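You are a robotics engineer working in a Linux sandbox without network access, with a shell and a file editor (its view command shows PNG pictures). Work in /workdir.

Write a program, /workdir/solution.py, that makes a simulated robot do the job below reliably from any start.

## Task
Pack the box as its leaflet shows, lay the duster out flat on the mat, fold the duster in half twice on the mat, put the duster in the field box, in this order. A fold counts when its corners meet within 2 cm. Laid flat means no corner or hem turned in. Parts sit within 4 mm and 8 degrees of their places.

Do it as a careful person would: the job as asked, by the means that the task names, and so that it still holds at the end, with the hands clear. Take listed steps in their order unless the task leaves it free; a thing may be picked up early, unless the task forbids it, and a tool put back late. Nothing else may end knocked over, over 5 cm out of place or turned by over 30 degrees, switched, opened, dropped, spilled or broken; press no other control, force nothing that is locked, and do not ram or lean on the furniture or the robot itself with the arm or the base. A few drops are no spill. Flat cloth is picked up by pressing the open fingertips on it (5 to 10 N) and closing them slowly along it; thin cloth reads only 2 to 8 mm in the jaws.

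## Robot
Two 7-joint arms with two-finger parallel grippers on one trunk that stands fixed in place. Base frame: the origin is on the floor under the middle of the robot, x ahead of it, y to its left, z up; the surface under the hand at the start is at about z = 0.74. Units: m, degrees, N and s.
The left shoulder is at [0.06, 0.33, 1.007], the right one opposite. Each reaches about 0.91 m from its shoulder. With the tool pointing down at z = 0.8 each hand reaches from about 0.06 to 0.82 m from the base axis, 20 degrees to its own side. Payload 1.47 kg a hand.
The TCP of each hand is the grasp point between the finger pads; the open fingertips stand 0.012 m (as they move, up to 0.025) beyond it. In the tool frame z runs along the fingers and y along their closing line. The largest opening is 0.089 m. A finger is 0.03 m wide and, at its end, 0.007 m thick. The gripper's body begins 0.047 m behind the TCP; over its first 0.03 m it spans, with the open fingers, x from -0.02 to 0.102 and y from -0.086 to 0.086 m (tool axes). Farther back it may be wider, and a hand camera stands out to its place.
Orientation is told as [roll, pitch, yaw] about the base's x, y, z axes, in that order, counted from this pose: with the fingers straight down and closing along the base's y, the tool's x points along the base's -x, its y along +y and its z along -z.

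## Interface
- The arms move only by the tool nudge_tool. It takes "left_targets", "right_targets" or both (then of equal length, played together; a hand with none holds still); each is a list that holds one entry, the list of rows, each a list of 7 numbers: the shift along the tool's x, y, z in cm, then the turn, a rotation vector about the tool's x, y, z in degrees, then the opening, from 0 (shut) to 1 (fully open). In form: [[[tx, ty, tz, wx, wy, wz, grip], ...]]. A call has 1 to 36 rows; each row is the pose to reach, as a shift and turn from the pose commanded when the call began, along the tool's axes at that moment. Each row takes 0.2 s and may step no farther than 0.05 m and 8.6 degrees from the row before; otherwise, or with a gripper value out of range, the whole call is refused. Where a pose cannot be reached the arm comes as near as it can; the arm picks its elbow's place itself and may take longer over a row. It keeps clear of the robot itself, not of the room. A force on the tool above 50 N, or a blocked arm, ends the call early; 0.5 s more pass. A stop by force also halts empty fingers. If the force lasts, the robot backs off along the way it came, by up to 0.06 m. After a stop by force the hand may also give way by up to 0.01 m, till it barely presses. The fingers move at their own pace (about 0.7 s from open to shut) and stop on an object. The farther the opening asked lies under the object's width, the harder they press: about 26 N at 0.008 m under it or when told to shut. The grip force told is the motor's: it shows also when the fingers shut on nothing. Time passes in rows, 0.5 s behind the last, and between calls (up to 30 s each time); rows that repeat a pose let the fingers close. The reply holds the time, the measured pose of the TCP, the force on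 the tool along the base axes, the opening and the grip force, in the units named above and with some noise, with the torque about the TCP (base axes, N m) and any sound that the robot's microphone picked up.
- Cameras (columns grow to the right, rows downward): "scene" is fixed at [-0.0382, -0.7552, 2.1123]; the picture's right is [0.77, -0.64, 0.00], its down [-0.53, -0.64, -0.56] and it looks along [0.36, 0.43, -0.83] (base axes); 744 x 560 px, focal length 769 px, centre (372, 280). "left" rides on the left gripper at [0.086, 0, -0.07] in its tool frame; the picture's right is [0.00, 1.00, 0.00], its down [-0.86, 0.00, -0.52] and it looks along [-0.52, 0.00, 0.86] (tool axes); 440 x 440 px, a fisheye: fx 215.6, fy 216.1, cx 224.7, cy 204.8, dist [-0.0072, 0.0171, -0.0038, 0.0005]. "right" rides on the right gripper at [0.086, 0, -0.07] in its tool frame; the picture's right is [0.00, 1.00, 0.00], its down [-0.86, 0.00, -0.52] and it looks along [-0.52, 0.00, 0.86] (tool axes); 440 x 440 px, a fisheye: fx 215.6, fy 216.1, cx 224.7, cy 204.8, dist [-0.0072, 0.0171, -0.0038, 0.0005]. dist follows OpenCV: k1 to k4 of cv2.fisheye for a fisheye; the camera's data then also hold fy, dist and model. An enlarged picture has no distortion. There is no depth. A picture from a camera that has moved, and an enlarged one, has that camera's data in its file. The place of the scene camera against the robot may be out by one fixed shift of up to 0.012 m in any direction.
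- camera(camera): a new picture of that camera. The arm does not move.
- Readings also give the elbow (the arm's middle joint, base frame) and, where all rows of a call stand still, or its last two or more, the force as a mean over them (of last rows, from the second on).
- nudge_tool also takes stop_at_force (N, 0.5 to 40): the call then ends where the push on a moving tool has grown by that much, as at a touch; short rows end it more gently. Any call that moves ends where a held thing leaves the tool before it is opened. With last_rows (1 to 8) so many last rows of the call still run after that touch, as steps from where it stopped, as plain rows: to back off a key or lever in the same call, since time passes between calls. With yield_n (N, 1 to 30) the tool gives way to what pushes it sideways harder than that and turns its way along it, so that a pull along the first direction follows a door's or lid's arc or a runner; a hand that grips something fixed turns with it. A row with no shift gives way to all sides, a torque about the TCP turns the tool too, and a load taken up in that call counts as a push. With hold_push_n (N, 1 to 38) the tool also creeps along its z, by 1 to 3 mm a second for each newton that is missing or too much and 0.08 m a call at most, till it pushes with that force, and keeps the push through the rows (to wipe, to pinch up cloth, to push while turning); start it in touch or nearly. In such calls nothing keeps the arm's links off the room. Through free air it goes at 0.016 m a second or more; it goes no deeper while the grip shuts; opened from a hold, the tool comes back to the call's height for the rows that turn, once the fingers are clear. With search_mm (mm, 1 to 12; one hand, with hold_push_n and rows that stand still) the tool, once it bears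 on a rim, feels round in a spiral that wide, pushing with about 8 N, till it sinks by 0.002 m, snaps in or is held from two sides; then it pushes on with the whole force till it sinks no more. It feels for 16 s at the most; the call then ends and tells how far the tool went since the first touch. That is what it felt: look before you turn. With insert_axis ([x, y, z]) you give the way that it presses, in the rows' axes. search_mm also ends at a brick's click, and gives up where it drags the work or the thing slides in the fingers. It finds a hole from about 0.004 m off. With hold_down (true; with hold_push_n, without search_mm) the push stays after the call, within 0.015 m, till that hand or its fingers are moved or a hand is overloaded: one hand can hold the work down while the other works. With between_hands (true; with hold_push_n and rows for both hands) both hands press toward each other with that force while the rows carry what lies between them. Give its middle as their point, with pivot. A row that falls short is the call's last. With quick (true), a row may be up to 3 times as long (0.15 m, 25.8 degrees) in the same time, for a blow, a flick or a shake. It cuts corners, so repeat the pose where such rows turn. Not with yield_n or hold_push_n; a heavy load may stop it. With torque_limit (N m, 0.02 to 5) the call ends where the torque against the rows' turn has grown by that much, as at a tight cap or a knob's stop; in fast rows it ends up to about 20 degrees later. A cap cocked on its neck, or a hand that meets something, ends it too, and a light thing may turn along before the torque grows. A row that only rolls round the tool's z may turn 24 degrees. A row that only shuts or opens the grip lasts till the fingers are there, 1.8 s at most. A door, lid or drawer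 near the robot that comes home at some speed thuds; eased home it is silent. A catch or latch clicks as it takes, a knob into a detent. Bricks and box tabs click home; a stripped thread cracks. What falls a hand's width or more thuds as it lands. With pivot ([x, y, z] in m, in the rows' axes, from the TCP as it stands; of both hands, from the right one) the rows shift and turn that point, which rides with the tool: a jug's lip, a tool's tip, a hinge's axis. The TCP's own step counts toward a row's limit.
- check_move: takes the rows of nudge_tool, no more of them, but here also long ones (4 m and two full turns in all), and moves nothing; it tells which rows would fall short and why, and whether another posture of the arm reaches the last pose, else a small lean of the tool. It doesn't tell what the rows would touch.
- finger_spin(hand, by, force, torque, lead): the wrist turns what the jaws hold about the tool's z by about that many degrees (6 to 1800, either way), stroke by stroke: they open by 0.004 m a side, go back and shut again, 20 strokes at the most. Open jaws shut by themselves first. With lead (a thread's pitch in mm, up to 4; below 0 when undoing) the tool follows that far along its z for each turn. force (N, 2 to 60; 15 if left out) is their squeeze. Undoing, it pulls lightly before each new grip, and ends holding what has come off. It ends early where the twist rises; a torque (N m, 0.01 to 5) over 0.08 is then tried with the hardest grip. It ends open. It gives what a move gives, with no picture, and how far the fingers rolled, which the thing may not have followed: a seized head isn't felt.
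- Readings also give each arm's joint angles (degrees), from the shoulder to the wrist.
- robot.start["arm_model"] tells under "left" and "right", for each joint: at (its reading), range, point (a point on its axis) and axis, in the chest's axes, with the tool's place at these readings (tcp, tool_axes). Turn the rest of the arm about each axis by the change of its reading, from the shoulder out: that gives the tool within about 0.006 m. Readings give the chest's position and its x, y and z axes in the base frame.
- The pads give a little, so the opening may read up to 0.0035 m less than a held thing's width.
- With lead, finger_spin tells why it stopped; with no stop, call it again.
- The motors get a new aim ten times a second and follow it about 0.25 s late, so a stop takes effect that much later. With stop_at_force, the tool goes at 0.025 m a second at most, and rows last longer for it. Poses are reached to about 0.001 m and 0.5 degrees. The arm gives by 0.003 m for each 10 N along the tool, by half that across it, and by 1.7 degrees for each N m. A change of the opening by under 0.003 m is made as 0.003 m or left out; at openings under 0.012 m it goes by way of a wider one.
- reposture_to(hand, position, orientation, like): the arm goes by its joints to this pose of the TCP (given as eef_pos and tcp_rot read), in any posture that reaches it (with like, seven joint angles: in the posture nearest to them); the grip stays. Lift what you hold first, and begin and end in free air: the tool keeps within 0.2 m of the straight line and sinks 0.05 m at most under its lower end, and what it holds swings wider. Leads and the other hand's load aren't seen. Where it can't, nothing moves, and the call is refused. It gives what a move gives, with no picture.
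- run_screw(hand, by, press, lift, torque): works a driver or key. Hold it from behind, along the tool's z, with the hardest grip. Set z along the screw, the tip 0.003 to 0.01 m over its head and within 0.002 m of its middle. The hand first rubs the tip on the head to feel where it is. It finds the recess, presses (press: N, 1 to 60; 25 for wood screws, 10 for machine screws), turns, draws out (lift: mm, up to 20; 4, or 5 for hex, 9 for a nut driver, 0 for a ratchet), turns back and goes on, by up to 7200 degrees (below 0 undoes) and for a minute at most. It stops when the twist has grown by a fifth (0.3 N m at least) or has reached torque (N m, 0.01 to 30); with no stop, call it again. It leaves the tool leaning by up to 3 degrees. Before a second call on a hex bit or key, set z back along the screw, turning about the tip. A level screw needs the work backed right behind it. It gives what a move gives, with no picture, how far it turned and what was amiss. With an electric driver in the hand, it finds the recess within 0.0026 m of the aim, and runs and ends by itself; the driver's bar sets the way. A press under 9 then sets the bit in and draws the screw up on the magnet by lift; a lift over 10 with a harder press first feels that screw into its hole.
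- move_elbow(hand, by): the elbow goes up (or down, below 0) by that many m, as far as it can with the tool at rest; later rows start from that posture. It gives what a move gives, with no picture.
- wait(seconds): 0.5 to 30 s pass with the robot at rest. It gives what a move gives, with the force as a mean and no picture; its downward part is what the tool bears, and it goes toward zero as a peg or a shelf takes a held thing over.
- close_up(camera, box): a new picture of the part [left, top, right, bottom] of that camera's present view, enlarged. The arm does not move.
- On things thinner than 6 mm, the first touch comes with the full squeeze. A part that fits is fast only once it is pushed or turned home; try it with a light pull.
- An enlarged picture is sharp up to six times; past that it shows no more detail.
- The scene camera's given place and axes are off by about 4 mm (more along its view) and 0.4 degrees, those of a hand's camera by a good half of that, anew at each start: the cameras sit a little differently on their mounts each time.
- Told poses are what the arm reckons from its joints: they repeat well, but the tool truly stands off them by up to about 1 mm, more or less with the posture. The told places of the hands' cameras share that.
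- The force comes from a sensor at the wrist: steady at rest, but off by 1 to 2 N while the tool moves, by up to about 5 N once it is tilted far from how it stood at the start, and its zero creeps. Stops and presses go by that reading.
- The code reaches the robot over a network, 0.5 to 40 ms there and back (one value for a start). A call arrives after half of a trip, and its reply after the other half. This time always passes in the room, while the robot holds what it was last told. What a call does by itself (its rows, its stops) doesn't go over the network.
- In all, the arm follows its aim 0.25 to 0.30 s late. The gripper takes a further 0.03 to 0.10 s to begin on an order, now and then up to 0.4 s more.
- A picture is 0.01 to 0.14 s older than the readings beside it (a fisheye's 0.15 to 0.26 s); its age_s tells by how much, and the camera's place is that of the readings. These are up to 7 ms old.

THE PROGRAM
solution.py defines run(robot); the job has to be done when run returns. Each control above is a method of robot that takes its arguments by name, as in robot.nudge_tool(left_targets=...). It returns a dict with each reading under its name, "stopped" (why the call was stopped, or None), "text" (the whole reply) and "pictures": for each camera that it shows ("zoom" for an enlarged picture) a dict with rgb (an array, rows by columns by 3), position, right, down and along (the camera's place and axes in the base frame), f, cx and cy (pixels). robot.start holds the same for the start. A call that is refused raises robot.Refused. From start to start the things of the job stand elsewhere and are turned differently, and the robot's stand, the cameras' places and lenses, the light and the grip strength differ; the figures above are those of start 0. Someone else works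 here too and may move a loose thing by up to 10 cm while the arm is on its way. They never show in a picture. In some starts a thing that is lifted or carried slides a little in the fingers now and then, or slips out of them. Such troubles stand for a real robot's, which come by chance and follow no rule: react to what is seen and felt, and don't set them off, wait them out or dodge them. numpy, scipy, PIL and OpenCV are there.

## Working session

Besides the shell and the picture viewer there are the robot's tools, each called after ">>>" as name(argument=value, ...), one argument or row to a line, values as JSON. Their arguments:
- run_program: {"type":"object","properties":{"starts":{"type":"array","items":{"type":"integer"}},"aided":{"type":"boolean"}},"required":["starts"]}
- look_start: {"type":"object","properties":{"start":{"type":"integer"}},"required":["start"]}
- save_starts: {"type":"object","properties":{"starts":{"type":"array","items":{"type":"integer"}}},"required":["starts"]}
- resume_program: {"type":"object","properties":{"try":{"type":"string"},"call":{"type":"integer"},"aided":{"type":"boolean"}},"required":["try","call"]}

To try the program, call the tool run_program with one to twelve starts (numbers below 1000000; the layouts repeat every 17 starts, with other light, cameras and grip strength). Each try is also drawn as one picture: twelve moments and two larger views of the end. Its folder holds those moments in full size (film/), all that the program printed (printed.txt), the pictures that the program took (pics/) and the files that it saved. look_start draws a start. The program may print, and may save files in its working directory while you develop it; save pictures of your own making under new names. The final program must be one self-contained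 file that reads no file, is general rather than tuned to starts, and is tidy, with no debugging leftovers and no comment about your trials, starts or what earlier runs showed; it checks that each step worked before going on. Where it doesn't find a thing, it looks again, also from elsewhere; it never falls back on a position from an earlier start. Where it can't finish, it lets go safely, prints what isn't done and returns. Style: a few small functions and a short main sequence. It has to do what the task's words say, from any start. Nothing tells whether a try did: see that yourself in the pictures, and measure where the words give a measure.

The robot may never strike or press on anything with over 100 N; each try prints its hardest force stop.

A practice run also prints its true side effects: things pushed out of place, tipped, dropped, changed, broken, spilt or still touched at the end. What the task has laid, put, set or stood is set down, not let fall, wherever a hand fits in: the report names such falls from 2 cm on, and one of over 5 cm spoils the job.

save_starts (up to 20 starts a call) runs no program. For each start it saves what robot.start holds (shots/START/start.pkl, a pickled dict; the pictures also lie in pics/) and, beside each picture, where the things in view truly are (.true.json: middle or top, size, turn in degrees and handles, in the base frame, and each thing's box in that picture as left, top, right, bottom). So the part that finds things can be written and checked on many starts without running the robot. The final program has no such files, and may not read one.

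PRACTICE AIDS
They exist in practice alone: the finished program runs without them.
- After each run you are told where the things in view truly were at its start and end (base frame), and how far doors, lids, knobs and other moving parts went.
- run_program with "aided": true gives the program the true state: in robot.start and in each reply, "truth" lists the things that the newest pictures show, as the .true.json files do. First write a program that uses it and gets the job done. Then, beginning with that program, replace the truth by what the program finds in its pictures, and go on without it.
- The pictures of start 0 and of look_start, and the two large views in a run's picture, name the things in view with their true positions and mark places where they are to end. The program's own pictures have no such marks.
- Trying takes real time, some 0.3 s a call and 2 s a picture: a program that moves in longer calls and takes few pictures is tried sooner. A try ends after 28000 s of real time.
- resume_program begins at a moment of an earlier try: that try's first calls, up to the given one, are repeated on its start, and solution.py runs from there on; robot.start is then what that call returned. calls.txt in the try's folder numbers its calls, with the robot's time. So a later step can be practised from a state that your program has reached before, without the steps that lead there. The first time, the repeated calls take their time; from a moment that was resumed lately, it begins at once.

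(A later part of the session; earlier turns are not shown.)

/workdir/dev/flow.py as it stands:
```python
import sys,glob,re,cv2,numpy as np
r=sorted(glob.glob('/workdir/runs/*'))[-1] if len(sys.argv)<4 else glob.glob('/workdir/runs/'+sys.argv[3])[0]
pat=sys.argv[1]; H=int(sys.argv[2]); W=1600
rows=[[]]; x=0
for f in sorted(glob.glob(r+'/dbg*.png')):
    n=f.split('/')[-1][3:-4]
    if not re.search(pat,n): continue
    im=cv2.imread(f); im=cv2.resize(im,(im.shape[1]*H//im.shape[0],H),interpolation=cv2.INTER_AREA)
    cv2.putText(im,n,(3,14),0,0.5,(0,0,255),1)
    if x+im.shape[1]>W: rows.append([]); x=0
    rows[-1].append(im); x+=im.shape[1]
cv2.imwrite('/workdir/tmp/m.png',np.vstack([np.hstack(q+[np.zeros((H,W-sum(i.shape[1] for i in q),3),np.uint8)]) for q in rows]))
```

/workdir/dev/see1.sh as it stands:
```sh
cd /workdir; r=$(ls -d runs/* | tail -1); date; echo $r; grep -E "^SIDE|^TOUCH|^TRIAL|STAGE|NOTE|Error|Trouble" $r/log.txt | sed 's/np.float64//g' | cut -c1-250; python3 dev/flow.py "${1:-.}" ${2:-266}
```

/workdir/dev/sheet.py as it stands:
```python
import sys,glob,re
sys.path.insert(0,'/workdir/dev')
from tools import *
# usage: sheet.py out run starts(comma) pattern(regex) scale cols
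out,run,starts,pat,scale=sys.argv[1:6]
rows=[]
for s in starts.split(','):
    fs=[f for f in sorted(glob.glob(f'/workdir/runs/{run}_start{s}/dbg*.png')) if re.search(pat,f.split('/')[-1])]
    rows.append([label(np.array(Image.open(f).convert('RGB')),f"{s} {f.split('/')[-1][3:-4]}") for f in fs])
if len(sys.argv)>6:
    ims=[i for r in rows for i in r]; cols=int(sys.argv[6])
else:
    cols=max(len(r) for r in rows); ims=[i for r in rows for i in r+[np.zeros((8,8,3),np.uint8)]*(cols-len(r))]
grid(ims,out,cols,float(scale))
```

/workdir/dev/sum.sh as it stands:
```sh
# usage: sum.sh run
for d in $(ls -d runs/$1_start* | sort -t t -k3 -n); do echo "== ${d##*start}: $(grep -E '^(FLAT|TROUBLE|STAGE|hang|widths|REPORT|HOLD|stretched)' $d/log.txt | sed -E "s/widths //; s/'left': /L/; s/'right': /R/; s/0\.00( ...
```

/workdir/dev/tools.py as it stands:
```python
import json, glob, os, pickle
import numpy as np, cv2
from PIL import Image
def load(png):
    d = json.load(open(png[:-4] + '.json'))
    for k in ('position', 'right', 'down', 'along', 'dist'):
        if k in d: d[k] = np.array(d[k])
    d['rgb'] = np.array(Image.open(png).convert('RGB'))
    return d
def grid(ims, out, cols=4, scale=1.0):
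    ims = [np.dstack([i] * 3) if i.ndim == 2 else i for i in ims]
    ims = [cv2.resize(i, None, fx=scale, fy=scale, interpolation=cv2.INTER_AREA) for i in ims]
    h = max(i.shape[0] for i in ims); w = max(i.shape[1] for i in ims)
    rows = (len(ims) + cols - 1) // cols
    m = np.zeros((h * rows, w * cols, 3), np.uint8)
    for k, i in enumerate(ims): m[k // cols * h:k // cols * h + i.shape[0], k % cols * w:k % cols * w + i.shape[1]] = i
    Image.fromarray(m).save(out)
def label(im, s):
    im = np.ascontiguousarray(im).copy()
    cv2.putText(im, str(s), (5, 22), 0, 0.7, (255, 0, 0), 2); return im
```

View /workdir/tmp/m.png

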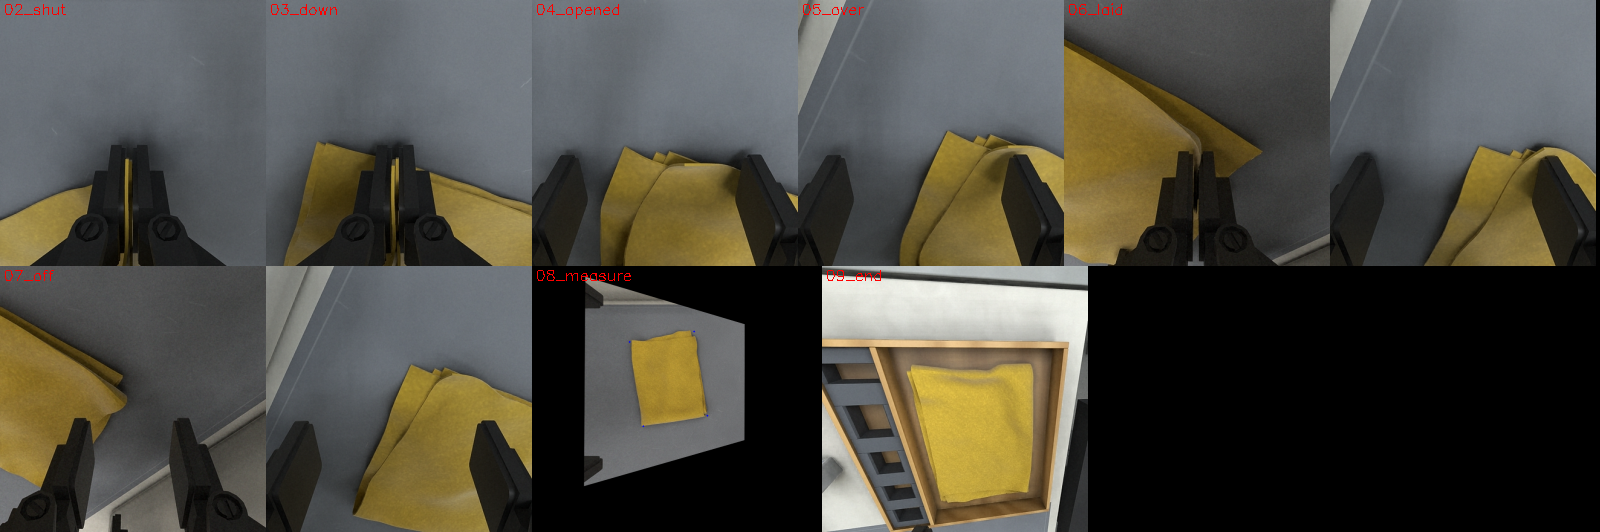

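```bash
cd /workdir; for r in 033 035 036; do echo $r; grep -E "^SIDE|STAGE" runs/${r}_start4/log.txt | sed 's/np.float64//g' | cut -c1-200; done; python3 - <<'E'
import cv2,glob,numpy as np
fs=sorted(glob.glob('/workdir/runs/037_start4/dbg*'))
ims=[cv2.imread(f) for f in fs if any(k in f for k in('opened','laid','off'))]
ims=[ims[0],ims[1][:,440:],ims[2][:,440:]]
cv2.imwrite('/workdir/tmp/m.png',np.hstack(ims))
E
```

```text
033
SIDE T [ 0.267 -0.092  0.74 ] K [0.236 0.063 0.74 ] along 11.189043841332222
SIDE pinched {'left': 0.0027, 'right': 0.0672} [[0.666, -0.014, 0.741], [0.662, -0.019, 0.744], [0.257, -0.089, 0.745], [0.265, -0.083, 0.741]]
SIDE raised {'left': 0.0027, 'right': 0.0677} [[0.666, -0.014, 0.741], [0.662, -0.019, 0.744], [0.273, -0.094, 0.77], [0.265, -0.078, 0.745]]
SIDE near {'left': 0.0027, 'right': 0.0116} [[0.667, -0.014, 0.741], [0.662, -0.019, 0.744], [0.285, -0.102, 0.764], [0.278, -0.071, 0.758]]
SIDE slid {'left': 0.0027, 'right': 0.0116} [[0.667, -0.014, 0.741], [0.662, -0.018, 0.744], [0.291, -0.108, 0.763], [0.281, -0.099, 0.755]]
SIDE shut {'left': 0.0027, 'right': 0.0032} [[0.667, -0.014, 0.741], [0.662, -0.018, 0.744], [0.289, -0.109, 0.767], [0.291, -0.101, 0.756]]
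SIDE apex {'left': 0.0027, 'right': 0.0027} [[0.667, -0.014, 0.741], [0.662, -0.018, 0.744], [0.471, -0.073, 0.887], [0.469, -0.069, 0.875]]
SIDE down {'left': 0.0032, 'right': 0.0032} [[0.674, -0.011, 0.741], [0.671, -0.015, 0.743], [0.642, -0.023, 0.776], [0.645, -0.028, 0.761]]
SIDE opened {'left': 0.0536, 'right': 0.0532} [[0.676, -0.011, 0.741], [0.673, -0.016, 0.742], [0.668, 0.005, 0.745], [0.657, -0.018, 0.759]]
SIDE off {'left': 0.0536, 'right': 0.0532} [[0.676, -0.012, 0.741], [0.673, -0.016, 0.742], [0.67, 0.003, 0.744], [0.659, -0.014, 0.758]]
STAGE fold 214 s [0.208 0.157] d [5, 16, 19, 21, 24, 24] top 0.773 open 0.26
035
SIDE T [ 0.268 -0.093  0.74 ] K [0.239 0.063 0.74 ] along 10.594278200095573 far [ 0.667 -0.018  0.74 ]
SIDE shift [0.002 0.004]
SIDE raised {'left': 0.0024, 'right': 0.0748} [[0.666, -0.015, 0.741], [0.662, -0.02, 0.744], [0.278, -0.083, 0.777], [0.27, -0.068, 0.751]]
SIDE near {'left': 0.0024, 'right': 0.014} [[0.666, -0.015, 0.741], [0.662, -0.02, 0.744], [0.288, -0.094, 0.78], [0.286, -0.076, 0.768]]
SIDE slid {'left': 0.0024, 'right': 0.0144} [[0.666, -0.015, 0.741], [0.662, -0.02, 0.744], [0.301, -0.105, 0.774], [0.291, -0.096, 0.766]]
SIDE shut {'left': 0.0024, 'right': 0.0027} [[0.666, -0.015, 0.741], [0.662, -0.02, 0.744], [0.302, -0.108, 0.778], [0.303, -0.101, 0.766]]
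SIDE apex {'left': 0.0024, 'right': 0.0027} [[0.666, -0.015, 0.741], [0.662, -0.02, 0.744], [0.473, -0.082, 0.914], [0.471, -0.076, 0.903]]
SIDE down {'left': 0.0024, 'right': 0.0027} [[0.667, -0.015, 0.741], [0.663, -0.019, 0.743], [0.644, -0.047, 0.778], [0.64, -0.044, 0.766]]
SIDE opened {'left': 0.0024, 'right': 0.0756} [[0.667, -0.017, 0.741], [0.662, -0.021, 0.743], [0.658, -0.023, 0.765], [0.638, -0.039, 0.769]]
SIDE laid {'left': 0.0024, 'right': 0.0756} [[0.667, -0.017, 0.741], [0.662, -0.021, 0.743], [0.658, -0.023, 0.765], [0.638, -0.039, 0.769]]
SIDE over {'left': 0.0396, 'right': 0.0756} [[0.667, -0.017, 0.741], [0.662, -0.021, 0.744], [0.664, -0.013, 0.743], [0.66, -0.022, 0.76]]
SIDE off {'left': 0.0396, 'right': 0.0756} [[0.668, -0.016, 0.741], [0.664, -0.021, 0.744], [0.669, -0.011, 0.744], [0.661, -0.021, 0.75]]
STAGE fold 217 s [0.201 0.16 ] d [5, 6, 7, 11, 12, 14] top 0.781 open 0.25
036
SIDE T [ 0.269 -0.094  0.74 ] K [0.238 0.061 0.74 ] along 11.182645392846382 far [ 0.666 -0.015  0.74 ]
SIDE shift [0.002 0.006]
SIDE shut {'left': 0.0024, 'right': 0.0027} [[0.666, -0.014, 0.741], [0.662, -0.018, 0.744], [0.302, -0.107, 0.778], [0.303, -0.1, 0.766]]
SIDE down {'left': 0.0024, 'right': 0.0027} [[0.668, -0.012, 0.741], [0.663, -0.016, 0.745], [0.644, -0.044, 0.778], [0.64, -0.04, 0.765]]
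SIDE opened {'left': 0.0024, 'right': 0.0756} [[0.667, -0.013, 0.741], [0.663, -0.017, 0.743], [0.678, 0.02, 0.755], [0.657, -0.016, 0.765]]
SIDE laid {'left': 0.0024, 'right': 0.0756} [[0.667, -0.014, 0.741], [0.663, -0.018, 0.744], [0.682, 0.01, 0.741], [0.661, -0.009, 0.757]]
SIDE over {'left': 0.0396, 'right': 0.0756} [[0.667, -0.015, 0.741], [0.663, -0.019, 0.744], [0.684, 0.008, 0.741], [0.663, -0.009, 0.757]]
SIDE off {'left': 0.0396, 'right': 0.0756} [[0.672, -0.011, 0.741], [0.667, -0.016, 0.744], [0.687, 0.011, 0.741], [0.667, -0.006, 0.757]]
STAGE fold 218 s [0.212 0.163] d [7, 16, 17, 26, 30, 33] top 0.764 open 0.27
SIDE crease {'left': 0.0888, 'right': 0.0092} [[0.672, -0.012, 0.741], [0.667, -0.016, 0.744], [0.688, 0.01, 0.741], [0.666, -0.006, 0.757]]
STAGE turned 236 s d [6, 18, 19, 26, 32, 33] top 0.834 open 0.21
STAGE wall 240 s d [8, 19, 26, 26, 32, 41] top 0.856 open 0.21
STAGE off 241 s d [5, 7, 8, 25, 28, 29] top 0.834 open 0.23
STAGE in 243 s d [5, 8, 9, 25, 29, 29] top 0.791 open 0.24
STAGE stowed 247 s d [5, 8, 9, 25, 29, 29] top 0.775 open 0.26
```

View /workdir/tmp/m.png

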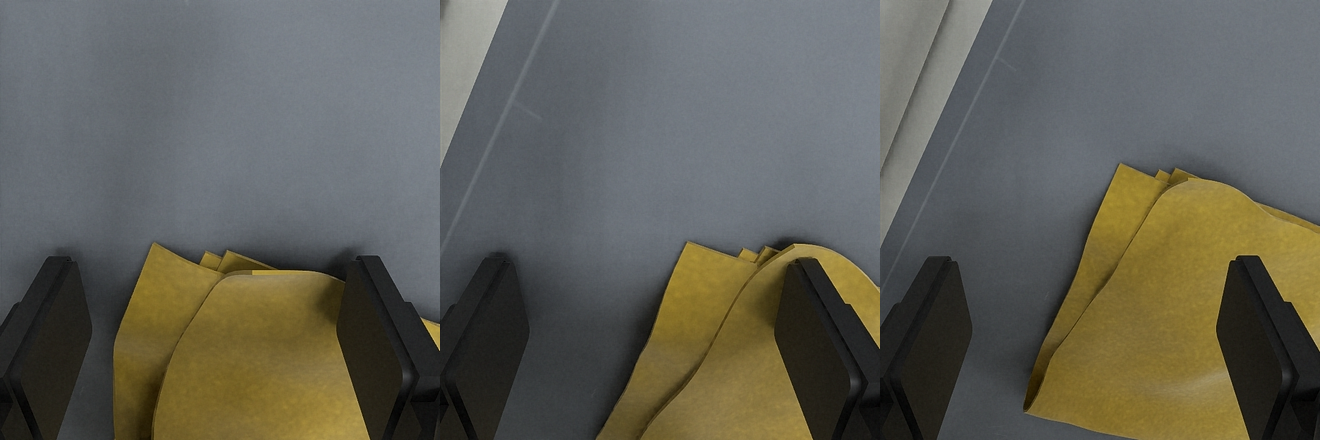

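```bash
cd /workdir; ls -la --time-style=+%H:%M dev | awk '{print $6,$7,$5}' | sort | tr '\n' ';'; for i in 1 2 3 4 5 6; do echo; echo "=== x$i"; sed -n 1,200p dev/x$i.py | grep -vE "^\s*(note|show|side|jaws|spot|meet)\(" | cut -c1-170 | head -24; done
```

```text
  ;05:13 e1.py 945;05:14 mont.py 528;05:19 e2.py 1036;05:24 base.py 7212;05:24 e3.py 1593;05:34 tools.py 954;05:37 cloth1.py 11641;05:41 guard.py 217;05:56 sheet.py 668;05:57 cloth_lib.py 8714;06:11 lg.sh 103;06:48 fake.py 3328;06:54 e4.py 1432;08:52 cloth_018.py 18045;09:16 cloth_019.py 18069;09:58 .. 4096;09:58 mk.sh 135;09:58 x1.py 2363;10:16 x2.py 1135;10:22 x3.py 2449;10:28 x4.py 2605;10:53 x5.py 3802;11:06 dataset.py 1443;11:06 ev_side.py 1468;11:13 cloth_020.py 21666;11:13 core.py 8161;11:13 main_cloth.py 257;11:13 see.py 5021;11:48 sum.sh 479;11:57 go.sh 96;11:57 x6.py 2254;12:16 debug.py 4533;12:16 x7.py 3523;12:22 x8.py 3892;12:27 x9.py 4626;12:31 flow.py 676;12:31 see1.sh 202;12:38 x10.py 6469;12:48 . 4096;12:48 cloth.py 24086;12:48 t.py 45;12:48 x.py 6367;12:48 x11.py 6322;
=== x1


def side(arms, name):
    ims = []
    for h in HANDS:
        reply = arms.robot.close_up(camera=h, box=[135, 130, 315, 310])
        ims.append(reply['pictures']['zoom']['rgb'])


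def run(robot):
    resumed(robot)
    arms = Arms(robot)
    d = Duster(arms, [0.482, 0.024])
    rect = d.measure(np.array([0.44, 0.073]), DUSTER * [1, 0.51])
    along = wrap(rect.angle, 180)
    u, v = unit(along), unit(along + 90)
    L, W = rect.size
    depth = 0.035
    hems = {h: rect.centre - L / 2 * u + SIDE[h] * (W / 2 - 0.011) * v for h in HANDS}
    yaws = {h: along + 180 + 90 * SIDE[h] for h in HANDS}
    empty = d.pinch({h: nip_tip(h, (hems[h], along), depth, 0.5, yaws[h]) for h in HANDS}, 5)
    q = {h: arms.now(h) for h in HANDS}
    run = L - 2 * depth
    def at(s, z):

=== x2


def run(robot):
    resumed(robot)
    arms = Arms(robot)
    d = Duster(arms, [0.482, 0.024])
    rect = Rect(0.4405, 0.072, 20.2, 0.418, 0.157)
    line = 90 + wrap(rect.angle, 180)
    ends = {h: rect.centre + SIDE[h] * (rect.size[1] / 2 - 0.012) * unit(line) + 0.002 * unit(line - 90) for h in HANDS}
    yaws = {h: line + 90 + 90 * SIDE[h] for h in HANDS}
    d.pinch({h: nip(h, ends[h], line + 90, 0.6, yaws[h]) for h in HANDS}, 5, 10)
    width = dist(arms.pos('left')[:2], arms.pos('right')[:2]) - 0.002
    u = unit(line - 90)
    def go(legs, **k):
        d.carry(d.pair([(rect.centre + s * u, z, line) for s, z in legs], width, yaws), HANDS, **k)
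    go([(0, 0.12)], step=0.03)
    go([(0, 0.205)], step=0.03)
    go([(0.13, 0.205), (0.13, 0.185)], step=0.03)
    go([(0.07, 0.155)], step=0.025)
    go([(-0.02, 0.08)], step=0.025)
    go([(-0.095, 0.02), (-0.13, 0.008)], step=0.025)
    d.release(HANDS)

=== x3


def scoop(d, hems, depth, opening, force, leans, steps=10):
    """hems: {hand: (point, inward bearing, yaw)}"""
    arms = d.arms
    def at(h, t):
        p, b, yaw = hems[h]
        lean = np.interp(t, [0, 1], leans)
        xy = p + unit(b) * (depth - opening * (1 - t) * FULL_OPEN / 2 - 0.024 * np.sin(np.radians(lean)))
        return pose([*xy, LOW + 0.003], yaw, unit(b) * lean, opening * (1 - t))
    d.carry({h: [at(h, 0) + 0.1 * UP] for h in hems}, (), quick=True)
    d.carry({h: [at(h, 0) + 0.02 * UP, at(h, 0)] for h in hems}, ())
    arms.send({h: [at(h, 0)] * 4 for h in hems}, hold_push_n=force)
    rows = {}
    for h in hems:
        dz = arms.pos(h)[2] - at(h, 0)[2]
        rows[h] = [at(h, t) + (dz + retreat(opening * (1 - 0)) - retreat(opening * (1 - t))) * UP for t in np.r_[np.linspace(0, 1, steps + 1)[1:], 1]]
    arms.send(rows, hold_push_n=force)


def run(robot):
    resumed(robot)
    arms = Arms(robot)
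    d = Duster(arms, [0.482, 0.024])

=== x4


def corners(arms):
    return np.array(truth_of(arms)[0]['own_corners'])


def trial(d, specs, name):
    """specs: {hand: (point, inward bearing, yaw, depth, opening, leans)}"""
    arms = d.arms
    force = specs.pop('force')
    def at(h, t):
        p, b, yaw, depth, opening, leans = specs[h]
        lean = np.interp(t, np.linspace(0, 1, len(leans)), leans)
        xy = p + unit(b) * (depth - opening * (1 - t) * FULL_OPEN / 2 - 0.024 * np.sin(np.radians(lean)))
        return pose([*xy, LOW + 0.003 - retreat(opening * (1 - t))], yaw + wrap(b + 90 - yaw, 180), unit(b) * lean, opening * (1 - t))
    d.carry({h: [at(h, 0) + 0.05 * UP] for h in specs}, (), quick=True)
    d.carry({h: [at(h, 0) + 0.02 * UP, at(h, 0)] for h in specs}, ())
    arms.send({h: [at(h, 0)] * 4 for h in specs}, hold_push_n=force)
    dz = {h: arms.pos(h)[2] - at(h, 0)[2] for h in specs}
    arms.send({h: [at(h, t) + dz[h] * UP for t in np.r_[np.linspace(0, 1, 11)[1:], 1]] for h in specs}, hold_push_n=force)
    w0 = {h: arms.width(h) for h in specs}
    arms.move({h: [arms.now(h) + [*(0.015 * unit(specs[h][1])), 0.045, 0, 0, 0, 0]] for h in specs})
    C = corners(arms)
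    d.carry({h: [at(h, 1)] for h in specs}, ())

=== x5


def scoop(d, specs, force):
    """specs: {hand: (point, inward bearing, yaw, depth, opening, leans)}"""
    arms = d.arms
    def at(h, t):
        p, b, yaw, depth, opening, leans = specs[h]
        lean = np.interp(t, np.linspace(0, 1, len(leans)), leans)
        xy = p + unit(b) * (depth - opening * (1 - t) * FULL_OPEN / 2 - 0.024 * np.sin(np.radians(lean)))
        return pose([*xy, LOW + 0.003 - retreat(opening * (1 - t))], yaw + wrap(b + 90 - yaw, 180), unit(b) * lean, opening * (1 - t))
    d.carry({h: [at(h, 0) + 0.08 * UP] for h in specs}, (), quick=True)
    d.carry({h: [at(h, 0) + 0.02 * UP, at(h, 0)] for h in specs}, ())
    arms.send({h: [at(h, 0)] * 4 for h in specs}, hold_push_n=force)
    dz = {h: arms.pos(h)[2] - at(h, 0)[2] for h in specs}
    arms.send({h: [at(h, t) + dz[h] * UP for t in np.r_[np.linspace(0, 1, 11)[1:], 1]] for h in specs}, hold_push_n=force)


def fold_over(d, rect, skew, depth, opening, leans, force, ahead):
    arms = d.arms
    along = wrap(rect.angle, 180)
    u, v = unit(along), unit(along + 90)
    L, W = rect.size
    end = rect.centre - L / 2 * u
    inset = 0.013 * (1 - skew / 45)

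=== x6


CAP = 999
def fold2(d, rect, deep, lap, raised, ldepth):
    arms = d.arms
    along = wrap(rect.angle, 180)
    strip = Rect(*rect.centre, along, *rect.size)
    u, v = strip.axes
    left = tip_nip(strip.at(-1, 1) - 0.011 * v, along, 270, ldepth)
    right = tip_nip(strip.at(-1, -1) + (lap - 0.015) * v, along, 90, deep, 0.62)
    d.touch({'left': left.at(0), 'right': right.at(0)}, 6)
    arms.send({'right': [arms.now('right')] * 2}, hold_push_n=5, hold_down=True)
    d.rub({'left': left}, np.r_[np.linspace(0.1, 1, 10), 1], 8)
    q = arms.now('left')
    at = lambda f, i, z: pose([*(left.point + f * u - i * v), LOW + z], q[3])
    arms.move({'left': [at(0.005, 0.005, 0.025), at(*raised)]}, step=0.015)
    d.rub({'right': right}, np.r_[np.linspace(0.15, 1, 7), 1], 3)
    ways = {}
    for h, nip in (('left', left), ('right', right)):
        across = (2 * (rect.centre - nip.point) @ u + 0.002) * u
        ways[h] = [pose([*(nip.point + t * across), LOW + z], nip.yaw) for t, z in ((0.2, 0.09), (0.5, 0.14), (0.75, 0.09), (0.95, 0.03), (1, 0.01))]
    d.carry({h: w[:2] for h, w in ways.items()}, HANDS, step=0.025)
    d.carry({h: w[2:] for h, w in ways.items()}, HANDS, step=0.025)
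    arms.move({h: [arms.now(h) + [*(u * t * FULL_OPEN / 2), -retreat(t), 0, 0, 0, t] for t in (0.15, 0.3, 0.45)] for h in HANDS})
```

```bash
cd /workdir; for r in 021 022 023 024 025 026 027 028 030 031 032; do echo "$r $(stat -c %y runs/${r}_start4/log.txt | cut -c12-16) $(grep -E 'STAGE|widths|TRIAL' runs/${r}_start4/log.txt | sed 's/np.float64//g' | cut -c1-110 | head -5 | tr '\n' ';')"; done; ls runs/022_start4
```

```text
021 10:15 widths {'left': 0.0024, 'right': 0.002};STAGE lifted 182 s d [7, 22, 28] top 0.763 open 0.26;STAGE fold2 189 s [0.207 0.163] d [7, 22, 28] top 0.763 open 0.26;STAGE ironed 209 s [0.212 0.161] d [5, 32, 36] top 0.759 open 0.26;
022 10:20 widths {'left': 0.0052, 'right': 0.0108};STAGE fold2 184 s d [29, 58, 62, 65, 72, 88] top 0.77 open 0.29;
023 10:26 STAGE fold2 181 s d [6, 10, 11] top 0.763 open 0.27;
024 10:34 TRIAL a {'left': 0.0027, 'right': 0.0084} {'left': 0.0027, 'right': 0.0064} z far [0.782 0.791] near [0.793 0.;TRIAL b {'left': 0.0064, 'right': 0.0056} {'left': 0.0064, 'right': 0.0056} z far [0.765 0.773] near [0.811 0.;TRIAL c {'left': 0.0044, 'right': 0.0068} {'left': 0.0044, 'right': 0.0068} z far [0.779 0.789] near [0.794 0.;
025 10:39 STAGE fold2 182 s d [5, 11, 14, 24, 24, 28] top 0.762 open 0.26;
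026 10:44 STAGE fold2 198 s d [5, 5, 7, 23, 26, 26] top 0.767 open 0.26;
027 10:52 STAGE fold2 198 s d [4, 7, 8] top 0.759 open 0.26;STAGE pressed 211 s d [3, 4, 5] top 0.759 open 0.26;STAGE ironed 219 s d [4, 5, 6] top 0.76 open 0.26;
028 11:00 STAGE pressed 200 s d [4, 31, 38, 38, 39, 41] top 0.774 open 0.25;STAGE pressed 207 s d [4, 18, 19, 19, 21, 35] top 0.764 open 0.28;STAGE pressed 217 s d [4, 9, 10, 21, 23, 27] top 0.762 open 0.28;
030 12:00 STAGE fold 202 s [0.207 0.158] d [4, 4, 5, 36, 37, 37] top 0.763 open 0.26;
031 12:14 
032 12:19 STAGE fold 207 s [0.205 0.158] d [5, 16, 19, 30, 34, 36] top 0.782 open 0.26;
calls.txt
dbg01_pinched.png
dbg02_half.png
dbg03_hang.png
dbg04_touch.png
dbg05_drag.png
dbg06_drag2.png
dbg07_down.png
dbg08_lifted.png
film
film.png
log.txt
pics
printed.txt
solution.py
```

```bash
cd /workdir; bash dev/sum.sh 029 | grep -E "==|fold|stowed|!!" | cut -c1-150; for s in 2 6 11 13 15; do tail -3 runs/029_start$s/log.txt | cut -c1-150 | tail -2; done; grep -h corners runs/027_start4/log.txt runs/023_start4/log.txt | cut -c1-200
```

```text
== 0: 
  None 4 s 0.202 off 113 gaps [15,221,117,327] true [58,243,150,339] 0.17 0.81 L47 h0.34 R45 h0.45 L35 h0.45 R15 !! the duster slipped 
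== 2: 
  fold 206 s [0.421 0.157] d [9,20] top 0.755 open 0.51 L84,R29 
== 5: 
== 6: 
  fold 201 s [0.417 0.156] d [5,7] top 0.751 open 0.51 L24,R27 
  fold 229 s [0.198 0.158] d [5,11,13,17,22,24] top 0.777 open 0.25 R51 
  stowed 253 s d [5,16,55,60,72,76] top 0.785 open 0.24 
== 8: 
== 9: 
== 10: 
  ironed 182 s 0.981 off 17 gaps [23,0,2,1] true [28,-1,2,0] 0.99 0.755 H 7 (L5.779483242938113,R5.779483242938113,0.38,-1) L27,R15 !! the duster slip
== 11: 
  fold 242 s [0.424 0.157] d [10,17] top 0.756 open 0.51 L27,R32 
  fold 270 s [0.217 0.158] d [6,19,25,32,33,34] top 0.769 open 0.26 R4 
  stowed 293 s d [6,15,16,25,32,34] top 0.775 open 0.25 
== 13: 
  fold 179 s [0.415 0.159] d [9,27] top 0.756 open 0.52 L39,R32 
  fold 207 s [0.207 0.164] d [8,27,27,28,34,35] top 0.762 open 0.26 R64 
  stowed 229 s d [9,25,28,41,43,48] top 0.771 open 0.26 
== 14: 
== 15: 
  fold 192 s [0.42  0.156] d [7,21] top 0.757 open 0.51 L31,R27 
  fold 218 s [0.218 0.158] d [10,17,21,22,27,34] top 0.769 open 0.27 R43 
  stowed 241 s d [15,19,23,36,42,55] top 0.786 open 0.24 
== 16: 
  redrawn 257 s 0.962 off 21 gaps [16,1,7,18] true [15,-3,24,28] 0.93 0.762 !! a hand was stopped on its way 
<run_path>.Trouble: a hand was stopped on its way

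STAGE stowed 253 s d [5, 16, 55, 60, 72, 76] top 0.785 open 0.24
corners stowed [[0.427, -0.316, 0.747], [0.426, -0.32, 0.75], [0.414, -0.391, 0.755], [0.419, -0.375, 0.756]]
STAGE stowed 293 s d [6, 15, 16, 25, 32, 34] top 0.775 open 0.25
corners stowed [[0.437, -0.323, 0.747], [0.438, -0.328, 0.751], [0.427, -0.323, 0.76], [0.407, -0.338, 0.755]]
STAGE stowed 229 s d [9, 25, 28, 41, 43, 48] top 0.771 open 0.26
corners stowed [[0.438, -0.324, 0.747], [0.41, -0.319, 0.751], [0.434, -0.327, 0.755], [0.411, -0.359, 0.768]]
STAGE stowed 241 s d [15, 19, 23, 36, 42, 55] top 0.786 open 0.24
corners stowed [[0.409, -0.324, 0.747], [0.411, -0.335, 0.758], [0.402, -0.356, 0.762], [0.4, -0.375, 0.766]]
corners fold2 [[0.673, -0.022, 0.741], [0.671, -0.026, 0.743], [0.669, -0.018, 0.746], [0.485, 0.102, 0.75]]
corners pressed [[0.687, -0.024, 0.741], [0.685, -0.028, 0.742], [0.69, -0.026, 0.742], [0.492, 0.088, 0.751]]
corners ironed [[0.697, -0.03, 0.741], [0.694, -0.034, 0.742], [0.7, -0.033, 0.742], [0.502, 0.082, 0.752]]
corners fold2 [[0.669, 0.074, 0.742], [0.666, 0.069, 0.745], [0.663, 0.079, 0.749], [0.463, 0.174, 0.742]]
```

```bash
cd /workdir; python3 dev/flow.py . 300 022_start4
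```

```text
(no output)
```

View /workdir/tmp/m.png

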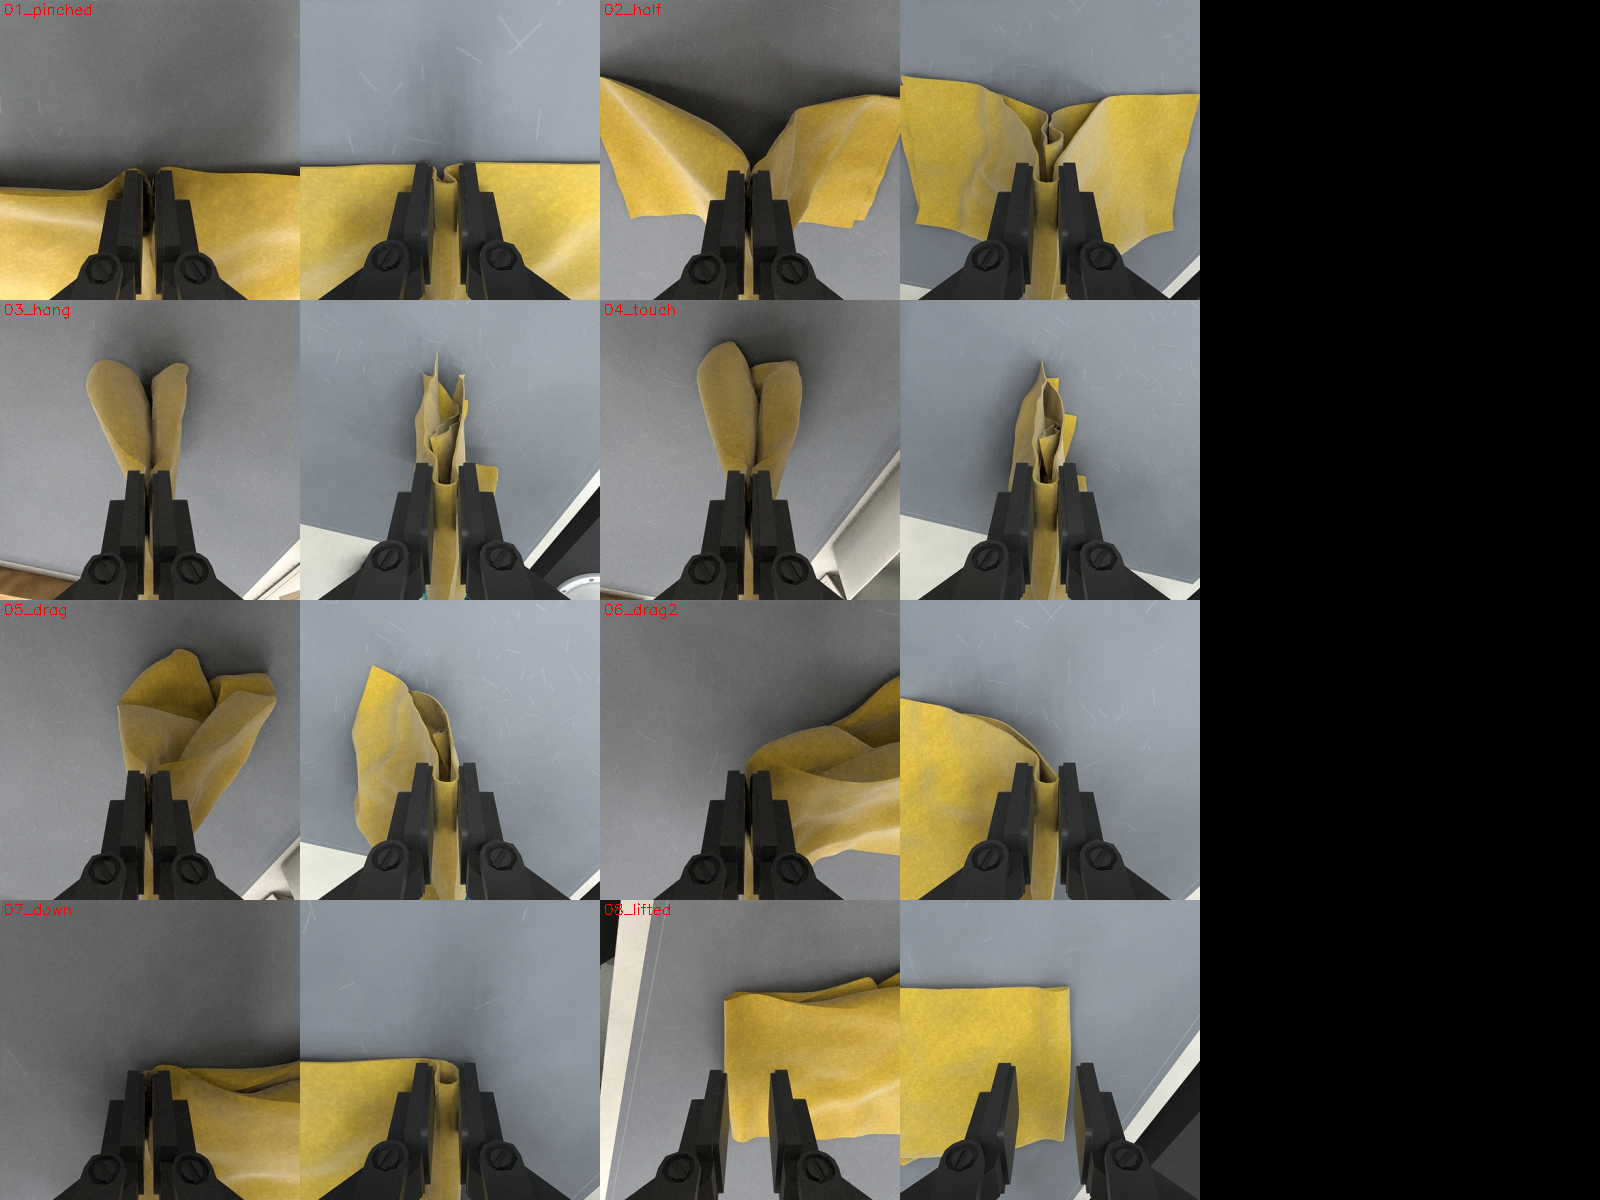

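```bash
cd /workdir; bash dev/sum.sh 029 | cut -c1-175; cat dev/fake.py
```

```text
== 0: 
  None 4 s 0.202 off 113 gaps [15,221,117,327] true [58,243,150,339] 0.17 0.81 L47 h0.34 R45 h0.45 L35 h0.45 R15 !! the duster slipped 
  failed 84 s 0.227 off 153 gaps [21,45,294,293] true [102,36,294,283] 0.23 0.797 L65 h0.38 R25 h0.49 L2 s0.5 R25 s0.258 
  unfurled 193 s 0.915 off 46 gaps [35,5,32,10] true [37,-4,45,-3] 0.91 0.765 H 0.046 (L-5.164573264422728,R-5.164573264422728,0.38,1) L27,R27 
  redrawn 221 s 0.97 off 16 gaps [21,7,1,17] true [18,15,1,13] 0.95 0.753 
  ironed 242 s 0.973 off 16 gaps [15,9,1,15] true [10,11,-1,16] 0.95 0.757 H 0.035 (L-6.463420065607238,R-6.463420065607238,0.38,-1) L2,R25 
  redrawn 270 s 0.999 off 12 gaps [9,11,9,17] true [6,0,-1,24] 0.98 0.755 
== 2: 
  None 4 s 0.193 off 127 gaps [307,326,18,40] true [337,401,28,29] 0.2 0.819 L0.0116 h0.35 R43 h0.41 L32 h0.46 R23 s0.467 R23 s0.351 
  unfurled 122 s 0.813 off 67 gaps [83,11,28,11] true [84,3,47,1] 0.8 0.77 H 0.046 (L-11.407619751881327,R-11.407619751881327,0.29,1) L23,R2 
  redrawn 147 s 0.955 off 29 gaps [35,5,4,12] true [35,4,-1,0] 0.93 0.758 
  ironed 169 s 1.025 off 7 gaps [5,1,2,10] true [6,-2,-2,0] 0.99 0.753 L29,R35 
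  fold 206 s [0.421 0.157] d [9,20] top 0.755 open 0.51 L84,R29 
== 5: 
  None 4 s 0.175 off 121 gaps [337,313,80,1] true [372,398,107,20] 0.17 0.827 L55 h0.52 R29 s0.487 R19 s0.356 
  unfurled 83 s 0.344 off 136 gaps [271,79,54,7] true [291,84,49,23] 0.36 0.768 R55 h0.23 L29 h0.43 R36 h0.43 L29 h0.37 R36 h0.45 L31 s0.432 R29 s0.341 
  unfurled 243 s 0.839 off 71 gaps [79,13,31,4] true [77,5,32,-1] 0.84 0.775 H 0.033 (L-11.185478875378607,R-11.185478875378607,0.29,1) L24,R29 
  redrawn 268 s 0.982 off 11 gaps [10,15,6,5] true [-1,20,4,-4] 0.97 0.757 
== 6: 
  None 4 s 0.183 off 121 gaps [150,300,19,217] true [159,299,34,246] 0.18 0.808 L59 h0.35 R41 h0.50 L24 s0.458 R24 s0.35 
  unfurled 108 s 0.912 off 47 gaps [38,2,35,1] true [34,-3,35,1] 0.9 0.765 H 0.013 (L-4.122958677127315,R-4.122958677127315,0.29,1) L24,R27 
  redrawn 132 s 0.971 off 9 gaps [13,9,10,4] true [10,1,9,0] 0.98 0.759 
  ironed 154 s 1.015 off 5 gaps [4,2,1,1] true [-5,-2,0,-1] 1.0 0.757 L27,R27 
  fold 201 s [0.417 0.156] d [5,7] top 0.751 open 0.51 L24,R27 
  fold 229 s [0.198 0.158] d [5,11,13,17,22,24] top 0.777 open 0.25 R51 
  stowed 253 s d [5,16,55,60,72,76] top 0.785 open 0.24 
== 8: 
  None 4 s 0.172 off 129 gaps [169,332,2,212] true [173,327,0,217] 0.17 0.835 L77 h0.34 R29 h0.43 L32 h0.49 R26 s0.456 R29 s0.358 
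  unfurled 128 s 0.8 off 78 gaps [97,15,30,3] true [94,1,54,-1] 0.79 0.766 H 0.024 (L87.08596006426484,R87.08596006426484,0.38,1) L29,R32 
  redrawn 159 s 0.973 off 18 gaps [25,24,8,5] true [17,14,5,-5] 0.96 0.759 
  ironed 182 s 1.013 off 5 gaps [4,7,2,2] true [-1,2,-4,1] 1.0 0.756 
== 9: 
  None 4 s 0.201 off 123 gaps [1,135,210,322] true [8,143,203,324] 0.22 0.803 R57 h0.43 L19 h0.49 R19 s0.483 R24 s0.367 
  unfurled 107 s 0.426 off 155 gaps [278,44,36,8] true [308,47,25,2] 0.44 0.77 R0.0111 h0.36 L81 h0.43 R27 h0.46 L35 s0.469 R24 s0.329 
  unfurled 226 s 0.827 off 77 gaps [87,12,36,4] true [88,11,32,2] 0.82 0.777 H 0.036 (L89.33800112936574,R89.33800112936574,0.38,1) L19,R19 
  redrawn 257 s 1.004 off 5 gaps [4,7,4,6] true [-5,2,-2,-1] 0.99 0.75 
== 10: 
  None 4 s 0.187 off 116 gaps [342,277,116,3] true [342,329,124,77] 0.2 0.8 L73 h0.35 R35 h0.44 L88 h0.41 R32 h0.43 L27 s0.434 R25 s0.259 
  unfurled 138 s 0.816 off 70 gaps [79,24,34,12] true [91,23,22,10] 0.83 0.773 H 0.031 (L-5.8979639387395935,R-5.8979639387395935,0.38,1) L27,R27 
  redrawn 164 s 0.952 off 31 gaps [40,9,5,9] true [53,6,-3,1] 0.96 0.758 
  ironed 182 s 0.981 off 17 gaps [23,0,2,1] true [28,-1,2,0] 0.99 0.755 H 7 (L5.779483242938113,R5.779483242938113,0.38,-1) L27,R15 !! the duster slipped 
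  failed 212 s 0.661 off 123 gaps [7,30,173,81] true [0,51,213,78] 0.67 0.782 L32 h0.43 R32 h0.48 L25 s0.433 R32 s0.286 
  unfurled 317 s 0.869 off 54 gaps [10,3,58,43] true [0,-1,89,44] 0.87 0.765 
== 11: 
  None 4 s 0.179 off 126 gaps [325,166,214,5] true [342,163,220,-4] 0.19 0.805 L68 h0.37 R24 h0.56 L24 s0.502 R27 s0.368 
  unfurled 105 s 0.876 off 64 gaps [65,0,28,5] true [78,0,31,7] 0.86 0.762 H 0.048 (L2.0928645404571284,R2.0928645404571284,0.29,-1) L36,R27 
  redrawn 131 s 0.96 off 24 gaps [9,1,30,19] true [9,0,34,13] 0.93 0.766 
  ironed 155 s 0.952 off 22 gaps [18,3,19,18] true [17,0,16,16] 0.93 0.766 H 0.027 (L-2.5345937487081756,R-2.5345937487081756,0.29,1) L27,R2 
  redrawn 182 s 1.011 off 12 gaps [17,9,15,15] true [15,9,11,14] 0.98 0.76 
  ironed 205 s 1.033 off 4 gaps [4,0,1,4] true [0,0,-4,1] 1.0 0.756 L27,R27 
  fold 242 s [0.424 0.157] d [10,17] top 0.756 open 0.51 L27,R32 
  fold 270 s [0.217 0.158] d [6,19,25,32,33,34] top 0.769 open 0.26 R4 
  stowed 293 s d [6,15,16,25,32,34] top 0.775 open 0.25 
== 13: 
  None 4 s 0.193 off 155 gaps [222,255,2,203] true [233,240,24,240] 0.2 0.8 L55 h0.36 R28 h0.43 L21 h0.52 R85 s0.45 R28 s0.393 
  unfurled 119 s 0.953 off 26 gaps [28,4,0,2] true [25,-1,-2,0] 0.94 0.758 
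  ironed 140 s 1.01 off 3 gaps [3,3,2,1] true [-1,7,-4,-1] 0.99 0.757 L23,R28 
  fold 179 s [0.415 0.159] d [9,27] top 0.756 open 0.52 L39,R32 
  fold 207 s [0.207 0.164] d [8,27,27,28,34,35] top 0.762 open 0.26 R64 
  stowed 229 s d [9,25,28,41,43,48] top 0.771 open 0.26 
== 14: 
  None 4 s 0.197 off 133 gaps [276,329,11,73] true [322,377,7,66] 0.21 0.82 L92 h0.35 R19 h0.55 L12 L0.012 s0.484 R24 s0.311 
  unfurled 116 s 0.816 off 61 gaps [75,12,52,1] true [100,4,37,-1] 0.83 0.775 H 0.012 (L89.18389196148864,R89.18389196148864,0.38,1) L19,R24 
  redrawn 146 s 0.983 off 12 gaps [1,17,8,1] true [3,19,-4,-4] 0.97 0.761 
  ironed 168 s 0.991 off 6 gaps [0,3,4,0] true [4,-6,-2,3] 0.99 0.751 
== 15: 
  None 4 s 0.16 off 115 gaps [350,72,312,12] true [384,52,331,9] 0.18 0.815 L82 h0.35 R43 h0.42 L2 h0.50 R27 s0.495 R27 s0.35 
  unfurled 128 s 0.988 off 9 gaps [13,2,7,0] true [13,3,7,-3] 0.97 0.765 
  ironed 150 s 1.013 off 5 gaps [5,1,2,0] true [5,4,-2,-3] 0.99 0.756 L27,R27 
  fold 192 s [0.42  0.156] d [7,21] top 0.757 open 0.51 L31,R27 
  fold 218 s [0.218 0.158] d [10,17,21,22,27,34] top 0.769 open 0.27 R43 
  stowed 241 s d [15,19,23,36,42,55] top 0.786 open 0.24 
== 16: 
  None 4 s 0.18 off 140 gaps [310,312,22,63] true [335,373,15,60] 0.18 0.822 L95 h0.32 R91 h0.43 L35 h0.46 R18 s0.47 R32 s0.353 
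  unfurled 124 s 0.789 off 82 gaps [61,9,72,48] true [70,6,104,46] 0.78 0.771 H 0.02 (L84.27767158672131,R84.27767158672131,0.38,1) L28,R28 
  redrawn 154 s 0.986 off 16 gaps [2,22,15,5] true [-1,14,10,1] 0.95 0.752 
  ironed 175 s 1.01 off 10 gaps [1,15,5,1] true [-5,7,-2,5] 0.99 0.749 H 0.018 (L0.6321840813498625,R0.6321840813498625,0.38,-1) L28,R73 
  redrawn 205 s 1.013 off 13 gaps [0,13,19,4] true [-1,12,8,3] 0.99 0.752 
  ironed 226 s 1.015 off 12 gaps [3,13,17,5] true [-1,4,11,0] 0.99 0.752 H 0.044 (L-86.12372452584623,R93.87627547415377,0.38,-1) L24,R38 
  redrawn 257 s 0.962 off 21 gaps [16,1,7,18] true [15,-3,24,28] 0.93 0.762 !! a hand was stopped on its way 
  failed 272 s 0.739 off 108 gaps [17,12,81,123] true [14,-2,64,76] 0.79 0.761 
"""Kinematic stand-in: catches syntax/logic errors and step limits before a slow run."""
import sys, pickle, json, os, numpy as np
from scipy.spatial.transform import Rotation as Rot
R0=np.diag([-1.,1,-1])
class Refused(Exception): pass
class Fake:
    Refused=Refused
    def __init__(s, n=15):
        s.start=pickle.load(open(f'/workdir/shots/{n}/start.pkl','rb'))
        s.start['truth']=json.load(open(f'/workdir/shots/{n}/pics/000_scene.true.json'))['things']
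        s.st=dict(s.start); s.t=0; s.calls=0
    def nudge_tool(s, left_targets=None, right_targets=None, **kw):
        st=dict(s.st); k=3 if kw.get('quick') else 1; n=0
        assert not (left_targets and right_targets) or len(left_targets[0])==len(right_targets[0])
        for h,t in (('left',left_targets),('right',right_targets)):
            if t is None: continue
            rows=np.array(t[0]); assert 1<=len(rows)<=36, len(rows); n=len(rows)
            p0=np.array(st[h+'_eef_pos']); A=Rot.from_euler('xyz',st[h+'_tcp_rot'],degrees=True).as_matrix()@R0
            pp,RR=p0,A; q=list(st[h+'_joint angles']); sg=1 if h=='left' else -1
            sh=np.array([0.06,0.33*sg,1.007])
            for r in rows:
                p=p0+A@r[:3]/100; R=A@Rot.from_rotvec(r[3:6],degrees=True).as_matrix()
                rv=Rot.from_matrix(RR.T@R).as_rotvec(degrees=True)
                assert np.linalg.norm(p-pp)<=0.05*k and np.linalg.norm(rv)<=8.6*k, (np.linalg.norm(p-pp),rv)
                az=lambda p: np.degrees(np.arctan2(p[1]-sh[1],p[0]-sh[0]))
                q[6]+=sg*(-rv[2]-(az(p)-az(pp)))
                z=R[:,2]; w=p-0.247*z-sh; span=np.hypot(w@z,np.linalg.norm(w-(w@z)*z)-0.076)
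                if span>0.642: print('REACH',h,p.round(3),round(span,3))
                if abs(q[6])>176: print('Q7',h,p.round(3),round(q[6]))
                assert 0<=r[6]<=1
                pp,RR=p,R
            st[h+'_eef_pos']=pp.round(4).tolist(); st[h+'_tcp_rot']=Rot.from_matrix(RR@R0).as_euler('xyz',degrees=True).round(1).tolist()
            st[h+'_gripper_width']=max(0.003,rows[-1,6]*0.0887); st[h+'_joint angles']=q
        s.t+=0.2*n+0.5; st['time_s']=round(s.t,1); s.st=st; s.calls+=1
        return st
    def render(s, cam, **kw):
        sys.path.insert(0,'/workdir/dev')
        st=dict(s.st); A=Rot.from_euler('xyz',st[cam+'_tcp_rot'],degrees=True).as_matrix()@R0 if cam!='scene' else None
        pic=dict(position=np.array([0.47,0.05,1.5]),right=np.array([0,-1.,0]),down=np.array([-1.,0,0]),along=np.array([0,0,-1.]),f=500,cx=220,cy=220)
        import cv2
        im=np.full((440,440,3),100,np.uint8); cv2.fillPoly(im,[np.array([[90,120],[350,120],[350,320],[90,320]])],(160,130,40)); pic['rgb']=im
        return {'truth':[dict(name='duster',own_corners=[[.67,-.01,.74],[.67,-.01,.74],[.27,-.01,.74],[.27,-.01,.74]],lies_open=1,top_z=.75)],'pictures':{cam:pic,'zoom':pic},'text':'','stopped':None}
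    def camera(s,camera): return s.render(camera)
    def close_up(s,camera,box): return s.render(camera)
    def wait(s,seconds): return s.st
if __name__=='__main__':
    os.makedirs('/workdir/tmp/fake',exist_ok=True); os.chdir('/workdir/tmp/fake')
    g={}; exec(compile(open('/workdir/solution.py').read(),'solution.py','exec'),g)
    f=Fake(int(sys.argv[1]) if len(sys.argv)>1 else 15); g['run'](f); print('sim',f.t,'calls',f.calls)
```

```bash
cd /workdir; for s in 13 15 2 11; do grep -E -B1 "^REPORT ironed|^corners" runs/029_start$s/log.txt | grep -E "TRUTH|corners" | head -3| cut -c1-200; done; python3 dev/sheet.py tmp/m.png 029 13,15,2,11 'ironed|measure' 0.42; grep -n "" runs/029_start13/calls.txt | sed -n '60,82p' | cut -c1-110
```

```text
  picture TRUTH [[0.244, 0.198, 0.747], [0.556, 0.22, 0.741], [0.584, -0.196, 0.741], [0.274, -0.205, 0.757]] open 0.99 top 0.757
corners fold [[0.658, -0.029, 0.741], [0.661, -0.002, 0.744], [0.255, -0.086, 0.744], [0.247, -0.082, 0.741]]
corners fold [[0.666, -0.031, 0.741], [0.673, -0.004, 0.741], [0.673, -0.031, 0.745], [0.654, -0.006, 0.762]]
  picture TRUTH [[0.297, 0.237, 0.744], [0.61, 0.209, 0.753], [0.591, -0.202, 0.741], [0.279, -0.172, 0.756]] open 0.99 top 0.756
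corners fold [[0.663, -0.013, 0.741], [0.649, -0.015, 0.757], [0.248, -0.09, 0.741], [0.255, -0.087, 0.741]]
corners fold [[0.667, -0.02, 0.741], [0.659, -0.022, 0.748], [0.689, -0.005, 0.748], [0.673, -0.006, 0.756]]
  picture TRUTH [[0.383, 0.335, 0.748], [0.694, 0.312, 0.753], [0.684, -0.095, 0.747], [0.369, -0.078, 0.741]] open 0.99 top 0.753
corners fold [[0.667, 0.0, 0.741], [0.652, -0.003, 0.755], [0.25, -0.075, 0.751], [0.257, -0.071, 0.746]]
  picture TRUTH [[0.253, 0.254, 0.753], [0.521, 0.26, 0.741], [0.544, -0.151, 0.743], [0.239, -0.126, 0.757]] open 0.93 top 0.766
  picture TRUTH [[0.364, 0.239, 0.752], [0.677, 0.233, 0.741], [0.678, -0.182, 0.744], [0.366, -0.171, 0.756]] open 1.0 top 0.756
corners fold [[0.668, -0.009, 0.741], [0.66, -0.013, 0.747], [0.253, -0.088, 0.756], [0.259, -0.082, 0.741]]
60:60 112.5 s nudge_tool
61:61 115.3 s nudge_tool
62:62 116.2 s nudge_tool
63:63 119.3 s nudge_tool
64:64 119.3 s close_up
65:65 119.5 s close_up
66:66 121.0 s nudge_tool
67:67 122.2 s nudge_tool
68:68 123.6 s nudge_tool
69:69 126.9 s nudge_tool
70:70 127.9 s nudge_tool
71:71 130.2 s nudge_tool
72:72 131.5 s nudge_tool
73:73 132.9 s nudge_tool
74:74 136.3 s nudge_tool
75:75 138.0 s nudge_tool
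76:76 140.0 s nudge_tool
77:77 140.0 s close_up
78:78 140.1 s close_up
79:79 141.7 s nudge_tool
80:80 141.7 s close_up
81:81 145.0 s nudge_tool
82:82 145.8 s nudge_tool
```

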